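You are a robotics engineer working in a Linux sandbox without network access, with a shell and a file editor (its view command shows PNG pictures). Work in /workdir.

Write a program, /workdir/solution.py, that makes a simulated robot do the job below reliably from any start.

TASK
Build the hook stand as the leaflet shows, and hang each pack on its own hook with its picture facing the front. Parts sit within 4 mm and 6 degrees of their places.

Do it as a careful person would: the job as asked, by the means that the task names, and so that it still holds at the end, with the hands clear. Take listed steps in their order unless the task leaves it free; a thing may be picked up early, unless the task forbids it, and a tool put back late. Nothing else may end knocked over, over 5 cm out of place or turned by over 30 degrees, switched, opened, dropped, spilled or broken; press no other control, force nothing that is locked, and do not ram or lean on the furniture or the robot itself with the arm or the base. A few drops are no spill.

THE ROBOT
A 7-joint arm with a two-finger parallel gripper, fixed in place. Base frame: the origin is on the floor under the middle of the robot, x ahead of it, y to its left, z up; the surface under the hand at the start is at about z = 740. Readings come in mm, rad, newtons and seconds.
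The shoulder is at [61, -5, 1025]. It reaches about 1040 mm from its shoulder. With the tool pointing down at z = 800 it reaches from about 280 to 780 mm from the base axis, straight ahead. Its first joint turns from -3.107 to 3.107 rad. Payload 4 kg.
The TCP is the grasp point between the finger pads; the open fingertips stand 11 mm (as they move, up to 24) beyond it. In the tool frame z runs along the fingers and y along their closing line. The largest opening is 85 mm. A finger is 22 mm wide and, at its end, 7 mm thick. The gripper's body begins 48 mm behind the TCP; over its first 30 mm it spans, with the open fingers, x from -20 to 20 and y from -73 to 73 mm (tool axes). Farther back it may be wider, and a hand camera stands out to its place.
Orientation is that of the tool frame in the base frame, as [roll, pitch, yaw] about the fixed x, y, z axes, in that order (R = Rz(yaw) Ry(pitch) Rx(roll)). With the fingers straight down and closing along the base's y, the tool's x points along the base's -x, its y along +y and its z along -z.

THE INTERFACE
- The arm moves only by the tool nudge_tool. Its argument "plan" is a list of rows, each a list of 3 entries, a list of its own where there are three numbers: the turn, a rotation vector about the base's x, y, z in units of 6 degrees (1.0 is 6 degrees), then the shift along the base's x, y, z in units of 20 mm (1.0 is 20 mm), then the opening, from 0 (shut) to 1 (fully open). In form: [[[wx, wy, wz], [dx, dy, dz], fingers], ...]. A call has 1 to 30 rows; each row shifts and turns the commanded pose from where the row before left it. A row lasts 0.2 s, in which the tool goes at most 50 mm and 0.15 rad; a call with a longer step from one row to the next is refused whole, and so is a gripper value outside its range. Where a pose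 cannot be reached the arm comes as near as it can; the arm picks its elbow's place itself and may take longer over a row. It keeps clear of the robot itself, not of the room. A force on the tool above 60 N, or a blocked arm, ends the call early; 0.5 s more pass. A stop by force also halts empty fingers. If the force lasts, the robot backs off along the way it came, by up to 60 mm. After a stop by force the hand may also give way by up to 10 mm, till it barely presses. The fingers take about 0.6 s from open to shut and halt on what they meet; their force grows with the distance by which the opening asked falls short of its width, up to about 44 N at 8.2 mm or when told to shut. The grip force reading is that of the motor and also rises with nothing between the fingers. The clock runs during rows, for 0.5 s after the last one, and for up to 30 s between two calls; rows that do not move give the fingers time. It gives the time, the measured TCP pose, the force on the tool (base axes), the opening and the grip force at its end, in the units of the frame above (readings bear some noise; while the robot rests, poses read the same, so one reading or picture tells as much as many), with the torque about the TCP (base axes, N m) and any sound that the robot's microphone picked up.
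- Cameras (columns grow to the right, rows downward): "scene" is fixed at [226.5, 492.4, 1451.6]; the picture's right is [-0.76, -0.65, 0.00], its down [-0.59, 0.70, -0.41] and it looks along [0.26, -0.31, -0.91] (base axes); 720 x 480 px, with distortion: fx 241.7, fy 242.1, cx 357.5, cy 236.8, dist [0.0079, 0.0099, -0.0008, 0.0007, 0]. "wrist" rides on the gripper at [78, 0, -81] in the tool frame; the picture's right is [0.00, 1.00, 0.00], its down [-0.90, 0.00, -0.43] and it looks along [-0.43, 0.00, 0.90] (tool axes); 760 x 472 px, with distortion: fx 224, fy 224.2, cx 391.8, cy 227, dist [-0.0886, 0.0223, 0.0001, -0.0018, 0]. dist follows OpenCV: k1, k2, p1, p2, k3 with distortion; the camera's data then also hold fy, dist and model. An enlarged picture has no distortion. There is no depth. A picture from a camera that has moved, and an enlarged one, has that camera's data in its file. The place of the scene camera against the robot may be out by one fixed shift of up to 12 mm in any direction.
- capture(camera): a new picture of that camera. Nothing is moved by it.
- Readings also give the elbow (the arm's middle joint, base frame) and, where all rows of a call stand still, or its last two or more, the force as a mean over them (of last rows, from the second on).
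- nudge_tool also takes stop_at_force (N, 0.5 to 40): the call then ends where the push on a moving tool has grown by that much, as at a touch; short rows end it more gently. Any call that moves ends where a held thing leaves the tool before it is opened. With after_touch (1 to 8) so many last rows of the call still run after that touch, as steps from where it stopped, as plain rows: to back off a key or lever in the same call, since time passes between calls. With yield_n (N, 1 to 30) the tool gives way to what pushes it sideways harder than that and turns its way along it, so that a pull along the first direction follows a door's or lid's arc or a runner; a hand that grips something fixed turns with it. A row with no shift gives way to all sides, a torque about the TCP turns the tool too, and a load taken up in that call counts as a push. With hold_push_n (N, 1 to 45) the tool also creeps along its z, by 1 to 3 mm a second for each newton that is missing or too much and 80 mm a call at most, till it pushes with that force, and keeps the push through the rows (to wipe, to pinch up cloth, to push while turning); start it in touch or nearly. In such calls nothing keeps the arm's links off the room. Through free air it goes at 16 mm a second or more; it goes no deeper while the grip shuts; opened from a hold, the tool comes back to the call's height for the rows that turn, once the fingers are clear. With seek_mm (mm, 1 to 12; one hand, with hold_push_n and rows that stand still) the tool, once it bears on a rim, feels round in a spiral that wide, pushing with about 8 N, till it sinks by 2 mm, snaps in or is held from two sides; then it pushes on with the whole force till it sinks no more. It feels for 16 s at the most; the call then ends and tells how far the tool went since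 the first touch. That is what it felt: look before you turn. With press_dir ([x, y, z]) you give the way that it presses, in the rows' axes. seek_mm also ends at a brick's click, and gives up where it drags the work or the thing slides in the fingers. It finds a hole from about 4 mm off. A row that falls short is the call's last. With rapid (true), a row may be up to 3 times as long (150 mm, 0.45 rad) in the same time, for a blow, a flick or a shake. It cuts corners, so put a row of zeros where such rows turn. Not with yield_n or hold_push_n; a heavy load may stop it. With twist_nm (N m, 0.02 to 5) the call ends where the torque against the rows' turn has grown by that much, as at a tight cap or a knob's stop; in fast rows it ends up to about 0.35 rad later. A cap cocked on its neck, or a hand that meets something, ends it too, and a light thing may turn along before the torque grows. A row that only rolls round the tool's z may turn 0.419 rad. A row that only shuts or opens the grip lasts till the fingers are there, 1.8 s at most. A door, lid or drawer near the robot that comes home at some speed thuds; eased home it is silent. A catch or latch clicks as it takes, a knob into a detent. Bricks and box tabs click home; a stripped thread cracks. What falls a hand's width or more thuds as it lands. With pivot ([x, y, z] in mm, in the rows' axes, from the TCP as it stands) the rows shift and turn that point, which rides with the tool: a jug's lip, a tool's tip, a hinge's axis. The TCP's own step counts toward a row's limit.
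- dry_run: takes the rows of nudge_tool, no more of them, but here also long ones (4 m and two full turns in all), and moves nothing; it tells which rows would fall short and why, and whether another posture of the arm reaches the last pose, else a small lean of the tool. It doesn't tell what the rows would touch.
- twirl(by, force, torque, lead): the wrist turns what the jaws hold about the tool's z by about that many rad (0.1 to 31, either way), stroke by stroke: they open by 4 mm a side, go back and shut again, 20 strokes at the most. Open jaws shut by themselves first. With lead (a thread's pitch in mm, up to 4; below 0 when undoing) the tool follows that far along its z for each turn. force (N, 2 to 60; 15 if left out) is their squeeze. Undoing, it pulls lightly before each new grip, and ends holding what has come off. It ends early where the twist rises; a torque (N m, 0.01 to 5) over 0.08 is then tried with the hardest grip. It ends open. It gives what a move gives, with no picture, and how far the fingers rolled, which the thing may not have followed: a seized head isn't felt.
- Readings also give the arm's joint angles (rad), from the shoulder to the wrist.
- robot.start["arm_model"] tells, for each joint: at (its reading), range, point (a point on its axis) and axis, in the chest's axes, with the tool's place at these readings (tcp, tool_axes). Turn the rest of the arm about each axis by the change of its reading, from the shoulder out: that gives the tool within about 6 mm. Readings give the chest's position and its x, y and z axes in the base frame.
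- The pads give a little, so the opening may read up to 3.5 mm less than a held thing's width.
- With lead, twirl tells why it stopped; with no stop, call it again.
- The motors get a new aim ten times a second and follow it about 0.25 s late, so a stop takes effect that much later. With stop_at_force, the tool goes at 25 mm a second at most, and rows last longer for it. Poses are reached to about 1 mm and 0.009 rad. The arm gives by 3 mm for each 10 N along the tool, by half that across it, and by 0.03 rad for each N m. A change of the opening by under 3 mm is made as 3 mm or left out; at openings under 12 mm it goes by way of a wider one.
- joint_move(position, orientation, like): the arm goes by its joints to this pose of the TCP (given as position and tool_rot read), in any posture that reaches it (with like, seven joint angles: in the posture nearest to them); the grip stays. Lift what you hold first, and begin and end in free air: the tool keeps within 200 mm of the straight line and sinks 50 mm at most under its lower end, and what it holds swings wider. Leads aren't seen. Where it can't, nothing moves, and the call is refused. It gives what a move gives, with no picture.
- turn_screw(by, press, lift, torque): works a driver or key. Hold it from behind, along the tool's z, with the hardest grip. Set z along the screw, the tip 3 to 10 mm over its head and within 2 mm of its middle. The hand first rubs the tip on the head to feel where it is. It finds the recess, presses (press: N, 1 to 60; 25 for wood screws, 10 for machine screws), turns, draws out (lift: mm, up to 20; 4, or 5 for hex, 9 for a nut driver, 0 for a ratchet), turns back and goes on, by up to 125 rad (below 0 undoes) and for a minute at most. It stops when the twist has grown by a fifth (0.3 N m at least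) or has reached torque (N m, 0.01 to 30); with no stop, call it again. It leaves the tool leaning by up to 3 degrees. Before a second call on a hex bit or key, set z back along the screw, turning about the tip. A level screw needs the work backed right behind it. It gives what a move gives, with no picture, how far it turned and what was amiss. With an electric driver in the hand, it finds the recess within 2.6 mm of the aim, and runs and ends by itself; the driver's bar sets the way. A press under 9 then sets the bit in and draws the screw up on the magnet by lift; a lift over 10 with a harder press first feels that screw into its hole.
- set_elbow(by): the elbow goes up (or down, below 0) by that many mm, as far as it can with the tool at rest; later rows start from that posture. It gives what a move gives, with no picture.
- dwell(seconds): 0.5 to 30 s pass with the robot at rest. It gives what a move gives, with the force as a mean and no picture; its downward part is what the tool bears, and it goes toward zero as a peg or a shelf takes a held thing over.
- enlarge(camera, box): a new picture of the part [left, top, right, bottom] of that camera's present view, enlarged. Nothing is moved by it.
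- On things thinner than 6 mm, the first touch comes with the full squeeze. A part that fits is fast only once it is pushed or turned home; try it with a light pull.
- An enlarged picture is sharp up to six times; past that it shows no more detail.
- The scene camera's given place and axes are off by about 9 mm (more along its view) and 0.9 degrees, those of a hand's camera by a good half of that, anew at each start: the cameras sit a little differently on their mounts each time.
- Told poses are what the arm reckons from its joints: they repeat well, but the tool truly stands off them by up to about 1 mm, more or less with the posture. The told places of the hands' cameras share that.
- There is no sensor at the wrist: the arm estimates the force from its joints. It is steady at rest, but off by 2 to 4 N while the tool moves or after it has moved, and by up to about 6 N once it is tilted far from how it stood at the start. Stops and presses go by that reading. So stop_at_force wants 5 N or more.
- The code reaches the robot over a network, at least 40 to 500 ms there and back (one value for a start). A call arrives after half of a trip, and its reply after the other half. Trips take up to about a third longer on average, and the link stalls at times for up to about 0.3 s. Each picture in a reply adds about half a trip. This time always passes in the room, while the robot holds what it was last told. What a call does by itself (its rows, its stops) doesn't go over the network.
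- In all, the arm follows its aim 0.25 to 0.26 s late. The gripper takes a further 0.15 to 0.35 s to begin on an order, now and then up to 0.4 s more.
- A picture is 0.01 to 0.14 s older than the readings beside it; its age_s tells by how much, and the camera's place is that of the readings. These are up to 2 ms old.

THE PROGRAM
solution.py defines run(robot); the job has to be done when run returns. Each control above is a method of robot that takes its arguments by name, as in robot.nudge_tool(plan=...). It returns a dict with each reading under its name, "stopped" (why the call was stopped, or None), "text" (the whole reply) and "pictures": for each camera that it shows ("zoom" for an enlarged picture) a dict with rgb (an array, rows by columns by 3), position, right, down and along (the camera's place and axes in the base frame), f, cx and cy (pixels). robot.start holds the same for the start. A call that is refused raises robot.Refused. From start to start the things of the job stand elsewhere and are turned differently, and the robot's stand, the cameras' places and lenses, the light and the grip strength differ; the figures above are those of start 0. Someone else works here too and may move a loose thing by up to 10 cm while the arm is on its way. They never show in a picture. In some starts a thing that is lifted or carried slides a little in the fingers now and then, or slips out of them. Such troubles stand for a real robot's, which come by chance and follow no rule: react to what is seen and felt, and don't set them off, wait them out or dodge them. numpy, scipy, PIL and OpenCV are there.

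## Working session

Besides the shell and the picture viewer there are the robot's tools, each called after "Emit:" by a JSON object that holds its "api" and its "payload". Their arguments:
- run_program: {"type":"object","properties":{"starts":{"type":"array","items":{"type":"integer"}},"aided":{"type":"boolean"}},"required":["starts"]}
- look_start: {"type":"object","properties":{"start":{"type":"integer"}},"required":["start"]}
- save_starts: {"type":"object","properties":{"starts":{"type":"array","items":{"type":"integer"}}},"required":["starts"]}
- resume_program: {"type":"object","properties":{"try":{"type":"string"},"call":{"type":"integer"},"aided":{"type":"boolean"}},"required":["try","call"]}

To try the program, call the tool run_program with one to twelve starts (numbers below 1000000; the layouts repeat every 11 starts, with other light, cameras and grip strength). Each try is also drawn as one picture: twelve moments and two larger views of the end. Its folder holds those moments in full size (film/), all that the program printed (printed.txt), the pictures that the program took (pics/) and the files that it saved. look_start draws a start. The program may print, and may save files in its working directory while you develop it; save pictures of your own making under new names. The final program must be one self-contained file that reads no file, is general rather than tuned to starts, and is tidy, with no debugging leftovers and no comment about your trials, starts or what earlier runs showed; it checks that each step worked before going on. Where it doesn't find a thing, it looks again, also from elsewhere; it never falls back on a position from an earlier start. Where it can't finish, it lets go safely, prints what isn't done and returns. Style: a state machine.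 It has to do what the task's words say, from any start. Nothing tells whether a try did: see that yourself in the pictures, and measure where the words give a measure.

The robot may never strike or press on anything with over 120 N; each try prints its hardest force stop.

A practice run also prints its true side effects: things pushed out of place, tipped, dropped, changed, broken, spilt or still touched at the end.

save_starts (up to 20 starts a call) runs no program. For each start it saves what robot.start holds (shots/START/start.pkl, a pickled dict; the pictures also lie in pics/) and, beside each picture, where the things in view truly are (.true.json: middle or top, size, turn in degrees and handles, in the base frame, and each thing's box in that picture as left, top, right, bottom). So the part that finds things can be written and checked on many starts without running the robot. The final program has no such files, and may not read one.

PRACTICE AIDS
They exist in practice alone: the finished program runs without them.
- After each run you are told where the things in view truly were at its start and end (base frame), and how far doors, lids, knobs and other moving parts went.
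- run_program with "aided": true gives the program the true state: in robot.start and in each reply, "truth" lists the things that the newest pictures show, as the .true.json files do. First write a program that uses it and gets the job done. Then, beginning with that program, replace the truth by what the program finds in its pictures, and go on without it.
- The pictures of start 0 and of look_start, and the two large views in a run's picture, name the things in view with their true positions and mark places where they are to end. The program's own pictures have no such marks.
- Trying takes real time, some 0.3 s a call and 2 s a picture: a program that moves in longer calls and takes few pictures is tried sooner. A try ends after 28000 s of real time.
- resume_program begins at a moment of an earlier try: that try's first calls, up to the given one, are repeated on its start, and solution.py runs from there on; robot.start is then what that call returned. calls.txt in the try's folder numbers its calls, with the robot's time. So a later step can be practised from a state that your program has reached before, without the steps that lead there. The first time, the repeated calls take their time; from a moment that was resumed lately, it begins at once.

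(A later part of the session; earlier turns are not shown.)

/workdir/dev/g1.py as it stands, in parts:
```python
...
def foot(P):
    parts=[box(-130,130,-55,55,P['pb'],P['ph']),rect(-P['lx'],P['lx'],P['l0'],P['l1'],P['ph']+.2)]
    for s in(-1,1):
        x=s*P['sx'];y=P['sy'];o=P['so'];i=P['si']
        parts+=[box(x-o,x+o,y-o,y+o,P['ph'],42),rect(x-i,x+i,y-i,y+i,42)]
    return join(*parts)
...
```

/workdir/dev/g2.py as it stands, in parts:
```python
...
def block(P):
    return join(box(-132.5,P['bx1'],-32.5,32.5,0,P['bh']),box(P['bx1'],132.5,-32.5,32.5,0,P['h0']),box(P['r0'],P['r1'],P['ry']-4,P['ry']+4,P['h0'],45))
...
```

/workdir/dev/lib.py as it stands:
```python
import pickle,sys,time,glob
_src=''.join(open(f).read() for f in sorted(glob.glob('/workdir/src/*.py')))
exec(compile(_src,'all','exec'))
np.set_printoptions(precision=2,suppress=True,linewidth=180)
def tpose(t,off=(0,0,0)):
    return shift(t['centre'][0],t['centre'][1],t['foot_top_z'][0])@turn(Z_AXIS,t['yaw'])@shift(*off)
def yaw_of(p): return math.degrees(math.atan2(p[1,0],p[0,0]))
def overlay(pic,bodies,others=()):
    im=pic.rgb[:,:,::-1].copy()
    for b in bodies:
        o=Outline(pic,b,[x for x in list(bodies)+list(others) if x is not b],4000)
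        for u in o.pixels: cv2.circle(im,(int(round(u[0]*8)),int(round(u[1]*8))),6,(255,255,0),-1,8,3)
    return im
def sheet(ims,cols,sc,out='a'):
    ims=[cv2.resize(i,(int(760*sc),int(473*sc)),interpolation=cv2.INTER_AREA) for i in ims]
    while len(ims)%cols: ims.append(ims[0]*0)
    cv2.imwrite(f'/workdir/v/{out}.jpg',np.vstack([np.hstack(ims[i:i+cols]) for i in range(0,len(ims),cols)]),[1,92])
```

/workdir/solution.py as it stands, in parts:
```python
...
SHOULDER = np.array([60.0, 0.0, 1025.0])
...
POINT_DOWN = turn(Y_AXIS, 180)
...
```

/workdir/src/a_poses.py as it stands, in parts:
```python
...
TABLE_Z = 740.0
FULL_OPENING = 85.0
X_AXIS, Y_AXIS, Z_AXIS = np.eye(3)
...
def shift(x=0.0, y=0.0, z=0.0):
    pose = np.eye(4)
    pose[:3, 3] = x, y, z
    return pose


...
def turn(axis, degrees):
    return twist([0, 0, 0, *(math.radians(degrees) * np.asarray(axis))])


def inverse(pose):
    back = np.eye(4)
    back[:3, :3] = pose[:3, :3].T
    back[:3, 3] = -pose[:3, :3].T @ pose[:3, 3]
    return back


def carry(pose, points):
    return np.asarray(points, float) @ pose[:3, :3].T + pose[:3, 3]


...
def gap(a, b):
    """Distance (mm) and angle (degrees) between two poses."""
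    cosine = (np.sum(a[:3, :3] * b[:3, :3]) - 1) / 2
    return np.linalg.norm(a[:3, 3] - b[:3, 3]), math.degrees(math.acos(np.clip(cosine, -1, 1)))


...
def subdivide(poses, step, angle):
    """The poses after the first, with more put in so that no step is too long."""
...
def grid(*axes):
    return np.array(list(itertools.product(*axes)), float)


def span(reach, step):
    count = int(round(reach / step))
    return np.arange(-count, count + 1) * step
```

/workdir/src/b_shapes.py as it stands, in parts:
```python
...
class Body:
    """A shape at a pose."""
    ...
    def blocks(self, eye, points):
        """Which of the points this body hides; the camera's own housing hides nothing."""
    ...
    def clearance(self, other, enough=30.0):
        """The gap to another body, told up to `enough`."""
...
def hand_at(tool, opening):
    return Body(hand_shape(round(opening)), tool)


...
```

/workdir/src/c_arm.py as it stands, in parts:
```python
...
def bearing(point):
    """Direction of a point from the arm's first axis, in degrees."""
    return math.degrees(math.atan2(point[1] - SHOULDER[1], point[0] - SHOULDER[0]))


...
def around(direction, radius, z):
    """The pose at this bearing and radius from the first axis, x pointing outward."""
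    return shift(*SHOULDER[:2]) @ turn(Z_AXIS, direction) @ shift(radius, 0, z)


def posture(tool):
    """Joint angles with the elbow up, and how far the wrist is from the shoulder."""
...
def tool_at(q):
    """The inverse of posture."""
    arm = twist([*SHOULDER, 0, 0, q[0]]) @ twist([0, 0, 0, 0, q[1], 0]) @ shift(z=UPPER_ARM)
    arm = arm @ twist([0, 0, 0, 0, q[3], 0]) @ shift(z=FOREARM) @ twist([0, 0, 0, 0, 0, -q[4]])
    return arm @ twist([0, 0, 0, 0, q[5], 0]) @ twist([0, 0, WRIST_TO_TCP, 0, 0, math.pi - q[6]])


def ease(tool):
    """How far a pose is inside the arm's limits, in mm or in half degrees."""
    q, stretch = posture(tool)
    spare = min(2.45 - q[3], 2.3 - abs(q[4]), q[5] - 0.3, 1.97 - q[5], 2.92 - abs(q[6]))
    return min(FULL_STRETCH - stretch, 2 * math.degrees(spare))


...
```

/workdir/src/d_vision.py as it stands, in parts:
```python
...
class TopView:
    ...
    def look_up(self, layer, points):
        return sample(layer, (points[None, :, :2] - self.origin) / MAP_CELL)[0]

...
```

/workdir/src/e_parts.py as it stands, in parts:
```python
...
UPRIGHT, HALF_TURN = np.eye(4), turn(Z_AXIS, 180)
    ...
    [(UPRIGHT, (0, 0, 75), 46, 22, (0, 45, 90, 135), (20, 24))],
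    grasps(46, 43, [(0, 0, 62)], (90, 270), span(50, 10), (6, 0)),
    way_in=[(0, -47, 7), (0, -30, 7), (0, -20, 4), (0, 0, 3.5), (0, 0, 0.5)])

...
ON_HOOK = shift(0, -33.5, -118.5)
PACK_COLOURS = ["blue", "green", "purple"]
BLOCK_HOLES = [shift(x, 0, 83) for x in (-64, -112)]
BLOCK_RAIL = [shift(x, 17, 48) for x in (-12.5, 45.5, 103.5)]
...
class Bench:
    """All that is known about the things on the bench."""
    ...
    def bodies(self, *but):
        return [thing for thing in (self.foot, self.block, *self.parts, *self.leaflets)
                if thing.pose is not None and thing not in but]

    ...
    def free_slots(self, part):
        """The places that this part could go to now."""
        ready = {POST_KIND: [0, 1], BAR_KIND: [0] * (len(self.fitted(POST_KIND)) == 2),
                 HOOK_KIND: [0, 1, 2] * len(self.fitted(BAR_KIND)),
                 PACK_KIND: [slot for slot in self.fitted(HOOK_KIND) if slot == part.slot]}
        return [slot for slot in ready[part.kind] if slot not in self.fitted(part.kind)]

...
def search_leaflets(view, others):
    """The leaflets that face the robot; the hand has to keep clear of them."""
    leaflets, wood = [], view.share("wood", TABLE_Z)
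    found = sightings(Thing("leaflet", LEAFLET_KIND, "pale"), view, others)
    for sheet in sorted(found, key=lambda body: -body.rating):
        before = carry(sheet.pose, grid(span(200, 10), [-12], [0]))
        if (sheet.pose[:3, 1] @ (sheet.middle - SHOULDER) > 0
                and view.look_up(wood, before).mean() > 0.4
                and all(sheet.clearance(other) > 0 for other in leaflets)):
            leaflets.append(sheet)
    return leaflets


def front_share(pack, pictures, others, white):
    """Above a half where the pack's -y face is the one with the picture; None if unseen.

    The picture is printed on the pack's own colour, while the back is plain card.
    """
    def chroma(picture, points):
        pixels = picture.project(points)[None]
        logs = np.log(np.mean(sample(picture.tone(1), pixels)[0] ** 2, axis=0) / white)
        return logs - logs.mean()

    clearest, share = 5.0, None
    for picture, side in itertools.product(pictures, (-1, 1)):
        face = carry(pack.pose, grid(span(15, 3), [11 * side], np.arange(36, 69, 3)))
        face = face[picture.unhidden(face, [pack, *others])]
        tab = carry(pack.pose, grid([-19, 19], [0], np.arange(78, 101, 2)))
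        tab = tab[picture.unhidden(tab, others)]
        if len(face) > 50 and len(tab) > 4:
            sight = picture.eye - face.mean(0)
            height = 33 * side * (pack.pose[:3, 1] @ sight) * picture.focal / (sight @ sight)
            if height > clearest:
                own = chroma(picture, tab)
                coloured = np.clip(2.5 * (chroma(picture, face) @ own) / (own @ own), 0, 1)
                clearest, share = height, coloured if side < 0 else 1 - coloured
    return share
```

```bash
cd /workdir; python3 - <<'E'
s=open('src/e_parts.py').read()
s=s.replace("clearest, share = 5.0, None","clearest, share = 20.0, None")
s=s.replace("if (sheet.pose[:3, 1] @ (sheet.middle - SHOULDER) > 0\n","if (sheet.rating > 0.6 and sheet.pose[:3, 1] @ (sheet.middle - SHOULDER) > 0\n")
s=s.replace("        return logs - logs.mean()\n","        return logs - logs.mean() - CARD_CHROMA\n")
s=s.replace('PACK_COLOURS = [','CARD_CHROMA = np.array([0.17, 0.03, -0.2])\nPACK_COLOURS = [')
open('src/e_parts.py','w').write(s)
E
cat > src/f_planner.py <<'E'


# -------------------------------------------------------------------------- planning

BACK_OFF = 70.0
# A way to move a part: the grasp, where to (a slot of the stand, or else a pose on the
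# bench), which twin of the part goes there, and the openings to take and to leave it with.
Plan = collections.namedtuple("Plan", "grasp slot spot twin take leave")
# What the hand is like on a journey: its opening, and a held body in the tool's frame.
Cargo = collections.namedtuple("Cargo", "opening load")


def moving_bodies(tool, cargo):
    hand = hand_at(tool, cargo.opening)
    return [hand, Body(cargo.load.shape, tool @ cargo.load.pose)] if cargo.load else [hand]


def room(movers, obstacles, enough=12.0):
    """The least gap between the moving bodies and the obstacles."""
    least = enough
    for mover in movers:
        lowest = mover.lowest
        least = min(least, lowest - TABLE_Z + 3)
        for obstacle in obstacles:
            if obstacle.highest > lowest - least:
                least = mover.clearance(obstacle, least)
            if least < 0:
                return least
    return least


def is_clear(path, cargo, obstacles, needed):
    return all(ease(tool) > -3 and room(moving_bodies(tool, cargo), obstacles, needed) >= needed
               for tool in [path[0], *subdivide(path, 16, 6)])


def within_reach(tool, by_leaning):
    """The pose drawn toward the robot, or leaned outward, until the arm reaches it."""
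    for _ in range(60):
        if posture(tool)[1] < FULL_STRETCH - 4:
            break
        here = shift(*tool[:3, 3]) @ turn(Z_AXIS, bearing(tool[:3, 3]))
        tool = here @ (turn(Y_AXIS, -1) if by_leaning else shift(-4)) @ inverse(here) @ tool
    return tool


def shortfall(tool, cargo, height):
    return height - min(body.lowest for body in moving_bodies(tool, cargo))


def hoist(tool, cargo, obstacles, height, needed):
    """A free path from this pose up to where the hand and its load are above `height`."""
    for slant, by_leaning in itertools.product((0, -0.4, 0.3), (False, True)):
        path = [tool]
        while len(path) < 16 and shortfall(path[-1], cargo, height) > 0.5:
            rise = min(25, shortfall(path[-1], cargo, height))
            outward = turn(Z_AXIS, bearing(path[-1][:3, 3]))[:2, 0]
            path.append(within_reach(shift(*slant * rise * outward, rise) @ path[-1], by_leaning))
        if is_clear(path, cargo, obstacles, needed):
            return path
    return None


def crossing(start, end, cargo, obstacles, height, needed):
    """A free path between two raised poses that keeps every joint within its range."""
    first, last = posture(start)[0], posture(end)[0]
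    distance, _ = gap(start, end)
    count = math.ceil(max(distance / 35, np.abs(last - first).max() / 0.13, 1))
    for inward in (0, 70, 150):
        path = [start]
        for share in np.arange(1, count) / count:
            tool = tool_at(first + share * (last - first))
            outward = turn(Z_AXIS, bearing(tool[:3, 3]))[:2, 0]
            tool = shift(*-inward * math.sin(math.pi * share) * outward,
                         max(0, shortfall(tool, cargo, height))) @ tool
            path.append(within_reach(tool, False))
        if is_clear(path + [end], cargo, obstacles, needed):
            return path + [end]
    return None


def route(start, end, cargo, obstacles):
    """Three paths, up, across and down, that lead from one pose to another; or None."""
    height = TABLE_Z + 195
    needed = min(room(moving_bodies(tool, cargo), obstacles, 9) for tool in (start, end)) - 1.5
    up, down = (hoist(tool, cargo, obstacles, height, needed) for tool in (start, end))
    across = up and down and crossing(up[-1], down[-1], cargo, obstacles, height, needed)
    return (up, across, down[::-1]) if across else None


def reach_cost(way, grasp):
    """How awkward it is for the arm to take a part along this way; inf where it cannot."""
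    seat = way[-1] @ grasp.pose
    if seat[2, 2] > -0.45:
        return math.inf
    margin = min(ease(seat), ease(way[0] @ grasp.pose), ease(seat @ shift(z=-BACK_OFF)))
    return 2 * max(0.0, 25 - margin) if margin > 0 else math.inf


def finger_room(part, way, grasp, obstacles):
    """The opening with which the hand can take or leave the part there, and the gap it has."""
    seat, seated = way[-1] @ grasp.pose, Body(part.shape, way[-1])
    shut = [hand_at(tool @ grasp.pose, grasp.width) for tool in [way[0], *subdivide(way, 12, 6)]]
    least, best = room(shut, obstacles, 6), (0.0, -math.inf)
    if shut[-1].lowest < TABLE_Z + 2 or least < 1.5:
        return best
    for spare in (22, 14, 8):
        opened = [hand_at(seat @ shift(z=-back), grasp.width + spare)
                  for back in np.linspace(0, BACK_OFF, 5)]
        free = min(least, room(opened, obstacles, 6), opened[0].clearance(seated, 6) + 1.5)
        if free > best[1] + 1:
            best = grasp.width + spare, free
        if free > least - 1:
            break
    return best


class Planner:
    """Chooses grasps that suit both where a part is and where it has to go."""

    def __init__(self, bench):
        self.bench = bench

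    def way_in(self, part, slot, spot, twin):
        """The poses that lead the part to a slot of the stand, or to a spot on the bench."""
        if slot is None:
            return [shift(z=25) @ spot, spot]
        place = self.bench.place(part.kind, slot)
        return [place @ offset @ twin for offset in part.kind.way_in]

    def goals(self, part):
        return [(slot, None, twin) for slot in self.bench.free_slots(part)
                for twin in part.kind.twins]

    def choose(self, part, goals, held=None, first_fit=False):
        """The best plan for one of the goals, or None.  `held` is a grasp already taken."""
        obstacles = self.bench.bodies(part)
        loose = [body for body in obstacles if getattr(body, "holder", None) is None
                 and body is not self.bench.foot]
        way_out = None if held else self.bench.way_out(part)
        ways = [self.way_in(part, *goal) for goal in goals]
        options = []
        for index, grasp in enumerate([held] if held else part.kind.grasps):
            taking = 0 if held else grasp.cost + reach_cost(way_out, grasp)
            if taking < math.inf:
                options += [(taking + reach_cost(way, grasp), index, number, grasp)
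                            for number, way in enumerate(ways)]
        best, lowest, takes = None, math.inf, {}
        for cost, index, number, grasp in sorted(options, key=lambda option: option[0])[:400]:
            if cost >= lowest or (best and first_fit):
                break
            if index not in takes:
                takes[index] = (0, 6) if held else finger_room(part, way_out, grasp, obstacles)
            take, spare = takes[index]
            if spare < 1.5:
                continue
            leave, free = finger_room(part, ways[number], grasp, obstacles)
            cost += 5 * (6 - spare) + 5 * (6 - free)
            if free < 1.5 or cost >= lowest:
                continue
            ends = [ways[number][0]] + ([] if held else [way_out[0]])
            cargo = Cargo(grasp.width, Body(part.shape, inverse(grasp.pose)))
            if (room([Body(part.shape, pose) for pose in ways[number]], loose) > 2
                    and all(hoist(end @ grasp.pose, cargo, obstacles, TABLE_Z + 195, 1.5)
                            for end in ends)):
                best, lowest = Plan(grasp, *goals[number], take, leave), cost
        return best

    def stopover(self, part, view, held=None):
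        """A plan that sets the part down on a free spot from which it can go to its place."""
        obstacles, wood = self.bench.bodies(part), view.share("wood", TABLE_Z)
        near = bearing(self.bench.foot.middle)
        spots = sorted(grid(span(45, 5), np.arange(380, 681, 30)),
                       key=lambda spot: abs(spot[0]) * 3 + abs(spot[1] - 500))
        goals = []
        for rest, (offset, radius) in itertools.product(part.kind.rests, spots):
            patch = around(near + offset, radius, TABLE_Z + rest.height)
            ground = grid(span(rest.width / 2 + 30, 6), span(rest.length / 2 + 20, 6), [0])
            body = Body(part.shape, patch @ turn(Z_AXIS, 90) @ rest.pose)
            if (len(goals) < 48 and view.look_up(wood, carry(patch, ground)).min() > 0.3
                    and all(body.clearance(other, 50) >= 50 for other in obstacles)):
                angles = range(0, 360, 30) if rest.length < 100 else (90, 270)
                goals += [(None, patch @ turn(Z_AXIS, angle) @ rest.pose, UPRIGHT)
                          for angle in angles]
        onward = []
        pose, holder = part.pose, part.holder
        for goal in goals:
            part.pose, part.holder = goal[1], None
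            if self.choose(part, self.goals(part), first_fit=True):
                onward.append(goal)
        part.pose, part.holder = pose, holder
        return self.choose(part, onward, held)


def viewpoints(body, camera_place, start, obstacles):
    """Poses from which the hand camera has a good view of the body, the best first."""
    rated, now = [], posture(start)[0]
    for roll, lean, farther in itertools.product(
            (180, 135, 225, 90, 270, 50, 310), (-20, 0, 20, 40), (0, 90)):
        tool = turn(Z_AXIS, bearing(body.middle)) @ turn(Y_AXIS, -lean) @ turn(Z_AXIS, roll)
        tool = tool @ POINT_DOWN
        sight = tool[:3, :3] @ [-0.14, 0, 0.99]
        eye = body.middle - (max(200, 2.0 * body.shape.radius) + farther) * sight
        tool[:3, 3] = eye - tool[:3, :3] @ camera_place[:3, 3]
        if ease(tool) > 8:
            cost = np.abs(posture(tool)[0] - now).max() * 15 + farther / 4 + abs(lean) / 4
            if body.shape is PACK:
                cost += 150 * max(0, 0.45 - abs(body.pose[:3, 1] @ sight))
            points = carry(body.pose, body.shape.points[::8])
            hidden = np.any([other.blocks(eye, points) for other in obstacles
                             if other is not body], axis=0)
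            rated.append((cost + 100 * hidden.mean(), tool))
    for _, tool in sorted(rated, key=lambda pair: pair[0]):
        if room([hand_at(tool, FULL_OPENING)], obstacles, 25) >= 25:
            yield tool
E
cat > dev/t7.py <<'E'
exec(open('/workdir/dev/lib.py').read())
NAMES={'foot':'stand foot','hook block':'hook block','crossbar':'crossbar','blue pack':'bag clip pack','green pack':'jar label pack','purple pack':'drying sachet pack'}
def bench_of(s):
    L=pickle.load(open(f'runs/008_start{s}/log.pkl','rb'))
    T={t['name']:t for l in L for t in l['truth']}
    B=Bench()
    for th in (B.foot,B.block,B.bar,*B.packs): th.pose=tpose(T[NAMES[th.name]])
    for p,o in zip(B.posts+B.hooks,BLOCK_HOLES+BLOCK_RAIL): p.pose=B.block.pose@o; p.holder=B.block
    B.leaflets=[Body(LEAFLET,tpose(T['leaflet'],(0,-96,0)))]
    return B
def desc(part,plan,Pl):
    g=plan.grasp; lean=math.degrees(math.acos(abs(g.pose[2,2])))*-np.sign(g.pose[2,0])*np.sign(g.pose[2,2])
    w=Pl.way_in(part,plan.slot,plan.spot,plan.twin)
    return f"{part.name[:4]}{plan.slot} l{lean:.0f} c{g.cost:.0f} o{plan.take-g.width:.0f}/{plan.leave-g.width:.0f} e{ease(part.pose@g.pose):.0f}/{ease(w[0]@g.pose):.0f}"
if __name__=='__main__':
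  for s in range(11):
    B=bench_of(s); Pl=Planner(B); line=f'{s}: '; t0=time.time()
    for part in B.parts:
        goals=Pl.goals(part); plan=Pl.choose(part,goals)
        if plan is None: line+=f'| {part.name[:4]} NONE '; slot,twin=goals[0][0],np.eye(4)
        else:
            slot=plan.slot; line+='| '+desc(part,plan,Pl)+' '
            g=plan.grasp; r=route(B.way_out(part)[0]@g.pose,Pl.way_in(part,plan.slot,None,plan.twin)[0]@g.pose,Cargo(g.width,Body(part.shape,inverse(g.pose))),B.bodies(part))
            if r is None: line+='NOROUTE '
        part.pose=B.place(part.kind,slot); part.slot=slot; part.holder=B.foot
    print(line,round(time.time()-t0,1),flush=True)
E
python3 dev/t7.py 2>&1
```

```text
0: | post0 l-0 c0 o22/22 e79/76 | post1 l-0 c0 o22/22 e89/91 | cros0 l-0 c0 o22/22 e17/85 | hook2 l-0 c0 o22/22 e42/87 | hook0 l-0 c0 o22/22 e30/77 | hook1 l-10 c10 o22/22 e46/73 | blue0 l-10 c10 o22/22 e41/45 NOROUTE | gree NONE | purp NONE  2.7
1: | post0 l10 c13 o22/22 e84/35 | post1 l10 c13 o22/22 e38/40 | cros NONE | hook NONE | hook NONE | hook NONE | blue0 l10 c13 o22/22 e66/69 | gree NONE | purp NONE  0.8
2: | post0 l10 c13 o22/22 e62/48 | post1 l20 c26 o22/22 e71/45 | cros0 l-0 c0 o22/22 e33/53 | hook0 l-0 c0 o22/22 e71/42 | hook1 l-0 c0 o22/22 e78/53 | hook2 l-0 c0 o22/22 e62/56 | blue0 l-0 c0 o22/22 e20/90 | gree NONE | purp NONE  1.8
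3: | post0 l-0 c0 o22/22 e60/58 | post1 l10 c13 o22/22 e69/62 | cros0 l-0 c0 o22/22 e32/69 | hook0 l-0 c0 o22/22 e77/59 | hook1 l-0 c0 o22/22 e61/65 | hook2 l-0 c0 o22/22 e47/65 | blue0 l-0 c0 o22/22 e84/8 NOROUTE | gree NONE | purp NONE  1.4
4: | post0 l10 c13 o22/22 e83/30 | post1 l10 c13 o22/22 e37/62 | cros0 l-0 c0 o22/22 e78/72 | hook2 l-0 c0 o22/22 e86/87 | hook1 l-0 c0 o22/22 e68/69 | hook0 l10 c13 o22/22 e19/65 | blue NONE | gree1 l-30 c30 o22/8 e2/18 NOROUTE | purp2 l-30 c30 o22/8 e47/52 NOROUTE  1.5
5: | post1 l-0 c0 o22/22 e89/74 | post0 l-10 c10 o22/22 e58/21 | cros0 l-0 c0 o22/22 e32/39 | hook2 l-0 c0 o22/22 e53/66 | hook1 l-0 c0 o22/22 e41/38 | hook0 l-10 c10 o22/22 e7/32 | blue0 l10 c13 o22/22 e41/78 NOROUTE | gree NONE | purp NONE  2.2
6: | post1 l-0 c0 o22/22 e85/69 | post0 l-10 c10 o22/22 e46/38 | cros0 l-0 c0 o22/22 e33/42 | hook1 l-0 c0 o22/22 e67/42 | hook2 l-0 c0 o22/22 e52/61 | hook0 l-0 c0 o22/22 e38/16 | blue0 l-10 c10 o22/22 e76/45 NOROUTE | gree1 l30 c39 o22/8 e86/5 NOROUTE | purp NONE  2.1
7: | post0 l-0 c0 o22/22 e70/47 | post1 l10 c13 o22/22 e79/75 | cros0 l-0 c0 o22/22 e45/70 | hook0 l-0 c0 o22/22 e75/54 | hook1 l-0 c0 o22/22 e59/67 | hook2 l-0 c0 o22/22 e45/70 | blue0 l-0 c0 o22/22 e54/4 NOROUTE | gree NONE | purp NONE  1.6
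8: | post0 l-0 c0 o22/22 e81/86 | post1 l10 c13 o22/22 e87/95 | cros0 l-0 c0 o22/22 e56/78 | hook2 l-0 c0 o22/22 e70/65 | hook1 l-0 c0 o22/22 e54/74 | hook0 l-0 c0 o22/22 e40/80 | blue0 l-10 c10 o22/22 e29/13 NOROUTE | gree NONE | purp NONE  1.5
9: | post1 l10 c13 o22/22 e84/62 | post0 l-20 c20 o22/22 e40/36 | cros0 l-30 c45 o22/22 e59/25 | hook2 l-20 c20 o22/22 e17/21 | hook0 l40 c52 o22/22 e20/32 | hook1 l-40 c55 o22/22 e20/37 | blue0 l-10 c10 o22/22 e18/38 NOROUTE | gree1 l-30 c30 o22/8 e48/13 NOROUTE | purp NONE  1.8
10: | post0 l-0 c0 o22/22 e87/62 | post1 l-0 c0 o22/22 e93/81 | cros0 l-0 c0 o22/22 e23/76 | hook0 l-0 c0 o22/22 e49/68 | hook1 l-0 c0 o22/22 e36/74 | hook2 l-0 c0 o22/22 e24/77 | blue0 l10 c13 o14/22 e43/51 NOROUTE | gree NONE | purp NONE  2.1
```

```bash
cd /workdir; cat > dev/t8.py <<'E'
src=open('/workdir/dev/t7.py').read(); exec(src[:src.index("if __name__")])
B=bench_of(0); Pl=Planner(B)
for part,slot in zip(B.parts[:7],(0,1,0,0,1,2,0)):
    part.pose=B.place(part.kind,slot); part.slot=slot; part.holder=B.foot
part=B.packs[1]; ob=B.bodies(part); w=Pl.way_in(part,1,None,np.eye(4)); wo=B.way_out(part)
for g in part.kind.grasps:
    lean=math.degrees(math.acos(abs(g.pose[2,2])))*-np.sign(g.pose[2,0])*np.sign(g.pose[2,2])
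    cargo=Cargo(g.width,Body(part.shape,inverse(g.pose)))
    print(round(lean),g.pose[:3,3],np.array([reach_cost(wo,g),reach_cost(w,g),*finger_room(part,wo,g,ob),*finger_room(part,w,g,ob)]),[bool(hoist(e@g.pose,cargo,ob,935,1.5)) for e in (w[0],wo[0])],round(room(moving_bodies(w[0]@g.pose,cargo),ob),1))
E
python3 dev/t8.py 2>&1
```

```text
-50 [ -0.   -12.08  72.14] [  0.  inf   0. -inf  54.   5.] [False, False] 12.0
-50 [ -0.   -16.68  75.99] [ 0.   inf  0.  -inf 54.   5.5] [False, False] 12.0
-40 [ -0.   -10.14  74.08] [ 0.   36.04  0.    -inf 54.    5.  ] [True, False] 12.0
-40 [ -0.   -13.99  78.68] [ 0.   35.95  0.    -inf 54.    5.5 ] [True, False] 12.0
-30 [-0.   -7.89 75.66] [ 0.   inf  0.  -inf 54.   4.3] [False, False] 12.0
-30 [ -0.   -10.89  80.86] [ 0.     inf  0.    -inf 60.    5.23] [False, False] 12.0
-20 [-0.   -5.39 76.82] [ 0.   30.62  0.    -inf  0.    -inf] [True, False] 12.0
-20 [-0.   -7.45 82.46] [ 0.   27.21  0.    -inf 68.    1.49] [True, False] 12.0
-10 [-0.   -2.74 77.53] [ 0.   11.52  0.    -inf  0.    -inf] [True, False] 12.0
-10 [-0.   -3.78 83.44] [ 0.   11.67  0.    -inf  0.    -inf] [True, False] 12.0
0 [-0.   -0.   77.77] [ 0.   32.03 68.    6.    0.    -inf] [True, True] 12.0
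0 [-0.   -0.   83.77] [ 0.   32.03 68.    6.    0.    -inf] [True, True] 12.0
10 [ 0.    2.74 77.53] [  inf 43.18 68.    6.    0.    -inf] [True, True] 12.0
10 [ 0.    3.78 83.44] [  inf 43.09 68.    6.    0.    -inf] [True, True] 12.0
20 [ 0.    5.39 76.82] [  inf 48.23 68.    6.    0.    -inf] [True, False] 12.0
20 [ 0.    7.45 82.46] [  inf 48.05 68.    6.    0.    -inf] [True, False] 12.0
30 [ 0.    7.89 75.66] [ inf  inf  68.   6.   0. -inf] [False, False] 1.4
30 [ 0.   10.89 80.86] [ inf  inf  68.   6.   0. -inf] [True, False] 4.4
40 [ 0.   10.14 74.08] [ inf  inf   0. -inf   0. -inf] [False, False] -9.6
40 [ 0.   13.99 78.68] [ inf  inf   0. -inf   0. -inf] [False, False] -6.3
50 [ 0.   12.08 72.14] [ inf  inf   0. -inf   0. -inf] [False, False] -18.6
50 [ 0.   16.68 75.99] [ inf  inf   0. -inf   0. -inf] [False, False] -12.6
-50 [ 0.   12.08 72.14] [ inf  inf   0. -inf   0. -inf] [False, False] -18.6
-50 [ 0.   16.68 75.99] [ inf  inf   0. -inf   0. -inf] [False, False] -12.6
-40 [ 0.   10.14 74.08] [ inf  inf   0. -inf   0. -inf] [False, False] -9.6
-40 [ 0.   13.99 78.68] [ inf  inf   0. -inf   0. -inf] [False, False] -6.3
-30 [ 0.    7.89 75.66] [ inf  inf   0. -inf   0. -inf] [False, False] 1.4
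-30 [ 0.   10.89 80.86] [ inf  inf   0. -inf   0. -inf] [True, False] 4.4
-20 [ 0.    5.39 76.82] [ inf   1.   0. -inf   0. -inf] [True, False] 12.0
-20 [ 0.    7.45 82.46] [ inf 6.18 0.   -inf 0.   -inf] [True, False] 12.0
-10 [ 0.    2.74 77.53] [ inf   0.  68.   6.   0. -inf] [True, True] 12.0
-10 [ 0.    3.78 83.44] [ inf   0.  68.   6.   0. -inf] [True, True] 12.0
0 [ 0.    0.   77.77] [  0.   0.  68.   6.   0. -inf] [True, True] 12.0
0 [ 0.    0.   83.77] [  0.   0.  68.   6.   0. -inf] [True, True] 12.0
10 [-0.   -2.74 77.53] [  0.   0.   0. -inf   0. -inf] [True, False] 12.0
10 [-0.   -3.78 83.44] [  0.   0.   0. -inf   0. -inf] [True, False] 12.0
20 [-0.   -5.39 76.82] [ 0.   30.62  0.    -inf  0.    -inf] [True, False] 12.0
20 [-0.   -7.45 82.46] [ 0.   27.21  0.    -inf 68.    1.49] [True, False] 12.0
30 [-0.   -7.89 75.66] [ 0.   inf  0.  -inf 54.   4.3] [False, False] 12.0
30 [ -0.   -10.89  80.86] [ 0.     inf  0.    -inf 60.    5.23] [False, False] 12.0
40 [ -0.   -10.14  74.08] [ 0.   36.04  0.    -inf 54.    5.  ] [True, False] 12.0
40 [ -0.   -13.99  78.68] [ 0.   35.95  0.    -inf 54.    5.5 ] [True, False] 12.0
50 [ -0.   -12.08  72.14] [  0.  inf   0. -inf  54.   5.] [False, False] 12.0
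50 [ -0.   -16.68  75.99] [ 0.   inf  0.  -inf 54.   5.5] [False, False] 12.0
```

```bash
cd /workdir; sed -i 's/(90, 270), span(50, 10), (6, 0))/(90, 270), span(50, 10), (6, -5))/' src/e_parts.py
cat > dev/t8.py <<'E'
src=open('/workdir/dev/t7.py').read(); exec(src[:src.index("if __name__")])
for s in (0,3,5):
  B=bench_of(s); Pl=Planner(B)
  for part,slot in zip(B.parts[:6],(0,1,0,0,1,2)):
    part.pose=B.place(part.kind,slot); part.slot=slot; part.holder=B.foot
  part=B.packs[0]; ob=B.bodies(part); plan=Pl.choose(part,Pl.goals(part)); g=plan.grasp
  a,b=B.way_out(part)[0]@g.pose,Pl.way_in(part,plan.slot,None,plan.twin)[0]@g.pose
  cargo=Cargo(g.width,Body(part.shape,inverse(g.pose)))
  needed = min(room(moving_bodies(tool, cargo), ob, 9) for tool in (a, b)) - 1.5
  print(s,needed,[bool(hoist(t,cargo,ob,935,needed)) for t in (a,b)])
  for t in (a,b):
    print([round(room(moving_bodies(shift(z=z)@t,cargo),ob,20),1) for z in range(0,200,20)],[round(ease(shift(z=z)@t)) for z in range(0,200,20)])
E
python3 dev/t8.py 2>&1| sed 's/np.float64//g'
```

```text
0 7.5 [True, False]
[20, 20, 20, 20, 20, 20, 20, 20, 20, 20] [47, 53, 58, 63, 62, 61, 60, 59, 58, 57]
[(13.5), (2.5), (2.5), (2.5), (2.5), (11.3), 20, 20, 20, 20] [45, 44, 43, 42, 41, 40, 39, 38, 38, 37]
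3 7.5 [True, False]
[20, 20, 20, 20, 20, 20, 20, 20, 20, 20] [84, 84, 84, 84, 78, 72, 66, 60, 53, 46]
[(13.5), (2.5), (2.5), (2.5), (2.5), (11.3), 20, 20, 20, 20] [8, 3, -2, -7, -14, -20, -27, -35, -43, -51]
5 7.5 [True, False]
[20, 20, 20, 20, 20, 20, 20, 20, 20, 20] [47, 52, 58, 64, 70, 76, 82, 88, 95, 90]
[(13.5), (2.5), (2.5), (2.5), (2.5), (11.3), 20, 20, 20, 20] [78, 83, 89, 95, 91, 85, 78, 72, 65, 57]
```

```bash
cd /workdir; sed -i 's/way_in=\[(0, -47, 7)/way_in=[(0, -53, 7)/' src/e_parts.py; python3 dev/t7.py 2>&1 | sed 's/post[^|]*|//g; s/hook[0-9][^|]*|//g'
```

```text
0: |   cros0 l-0 c0 o22/22 e17/85 |    blue0 l-10 c10 o22/22 e41/45 | gree1 l-0 c15 o22/8 e49/71 | purp2 l-0 c15 o22/22 e89/68  2.2
1: |   cros NONE | hook NONE | hook NONE | hook NONE | blue0 l10 c13 o22/22 e66/67 | gree1 l20 c41 o22/14 e19/31 | purp2 l10 c28 o22/8 e62/69  0.9
2: |   cros0 l-0 c0 o22/22 e33/53 |    blue0 l-0 c0 o22/22 e20/88 | gree NONE | purp2 l-0 c15 o22/22 e86/87  1.5
3: |   cros0 l-0 c0 o22/22 e32/69 |    blue0 l-0 c0 o22/22 e84/2 | gree NONE | purp2 l-0 c15 o22/22 e54/7  1.2
4: |   cros0 l-0 c0 o22/22 e78/72 |    blue NONE | gree1 l10 c28 o22/8 e67/55 | purp2 l-10 c25 o22/8 e41/85  1.2
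5: |   cros0 l-0 c0 o22/22 e32/39 |    blue0 l10 c13 o22/22 e41/77 | gree1 l-0 c15 o22/8 e17/43 | purp2 l-0 c15 o22/22 e83/86  1.9
6: |   cros0 l-0 c0 o22/22 e33/42 |    blue0 l-10 c10 o22/22 e76/46 | gree1 l-10 c25 o22/8 e62/31 | purp2 l-0 c15 o22/22 e64/86  1.7
7: |   cros0 l-0 c0 o22/22 e45/70 |    blue NONE | gree NONE | purp2 l-0 c15 o22/22 e21/22  1.2
8: |   cros0 l-0 c0 o22/22 e56/78 |    blue0 l-10 c10 o22/22 e29/7 | gree NONE | purp2 l-0 c15 o22/22 e31/14  1.4
9: |   cros0 l-30 c45 o22/22 e59/25 |    blue0 l-10 c10 o22/22 e18/39 | gree1 l-30 c30 o22/8 e48/12 | purp2 l-0 c15 o22/22 e89/88  1.5
10: |   cros0 l-0 c0 o22/22 e23/76 |    blue0 l10 c13 o14/22 e43/50 | gree1 l-0 c15 o22/8 e63/78 | purp2 l-0 c15 o22/22 e79/76  1.8
```

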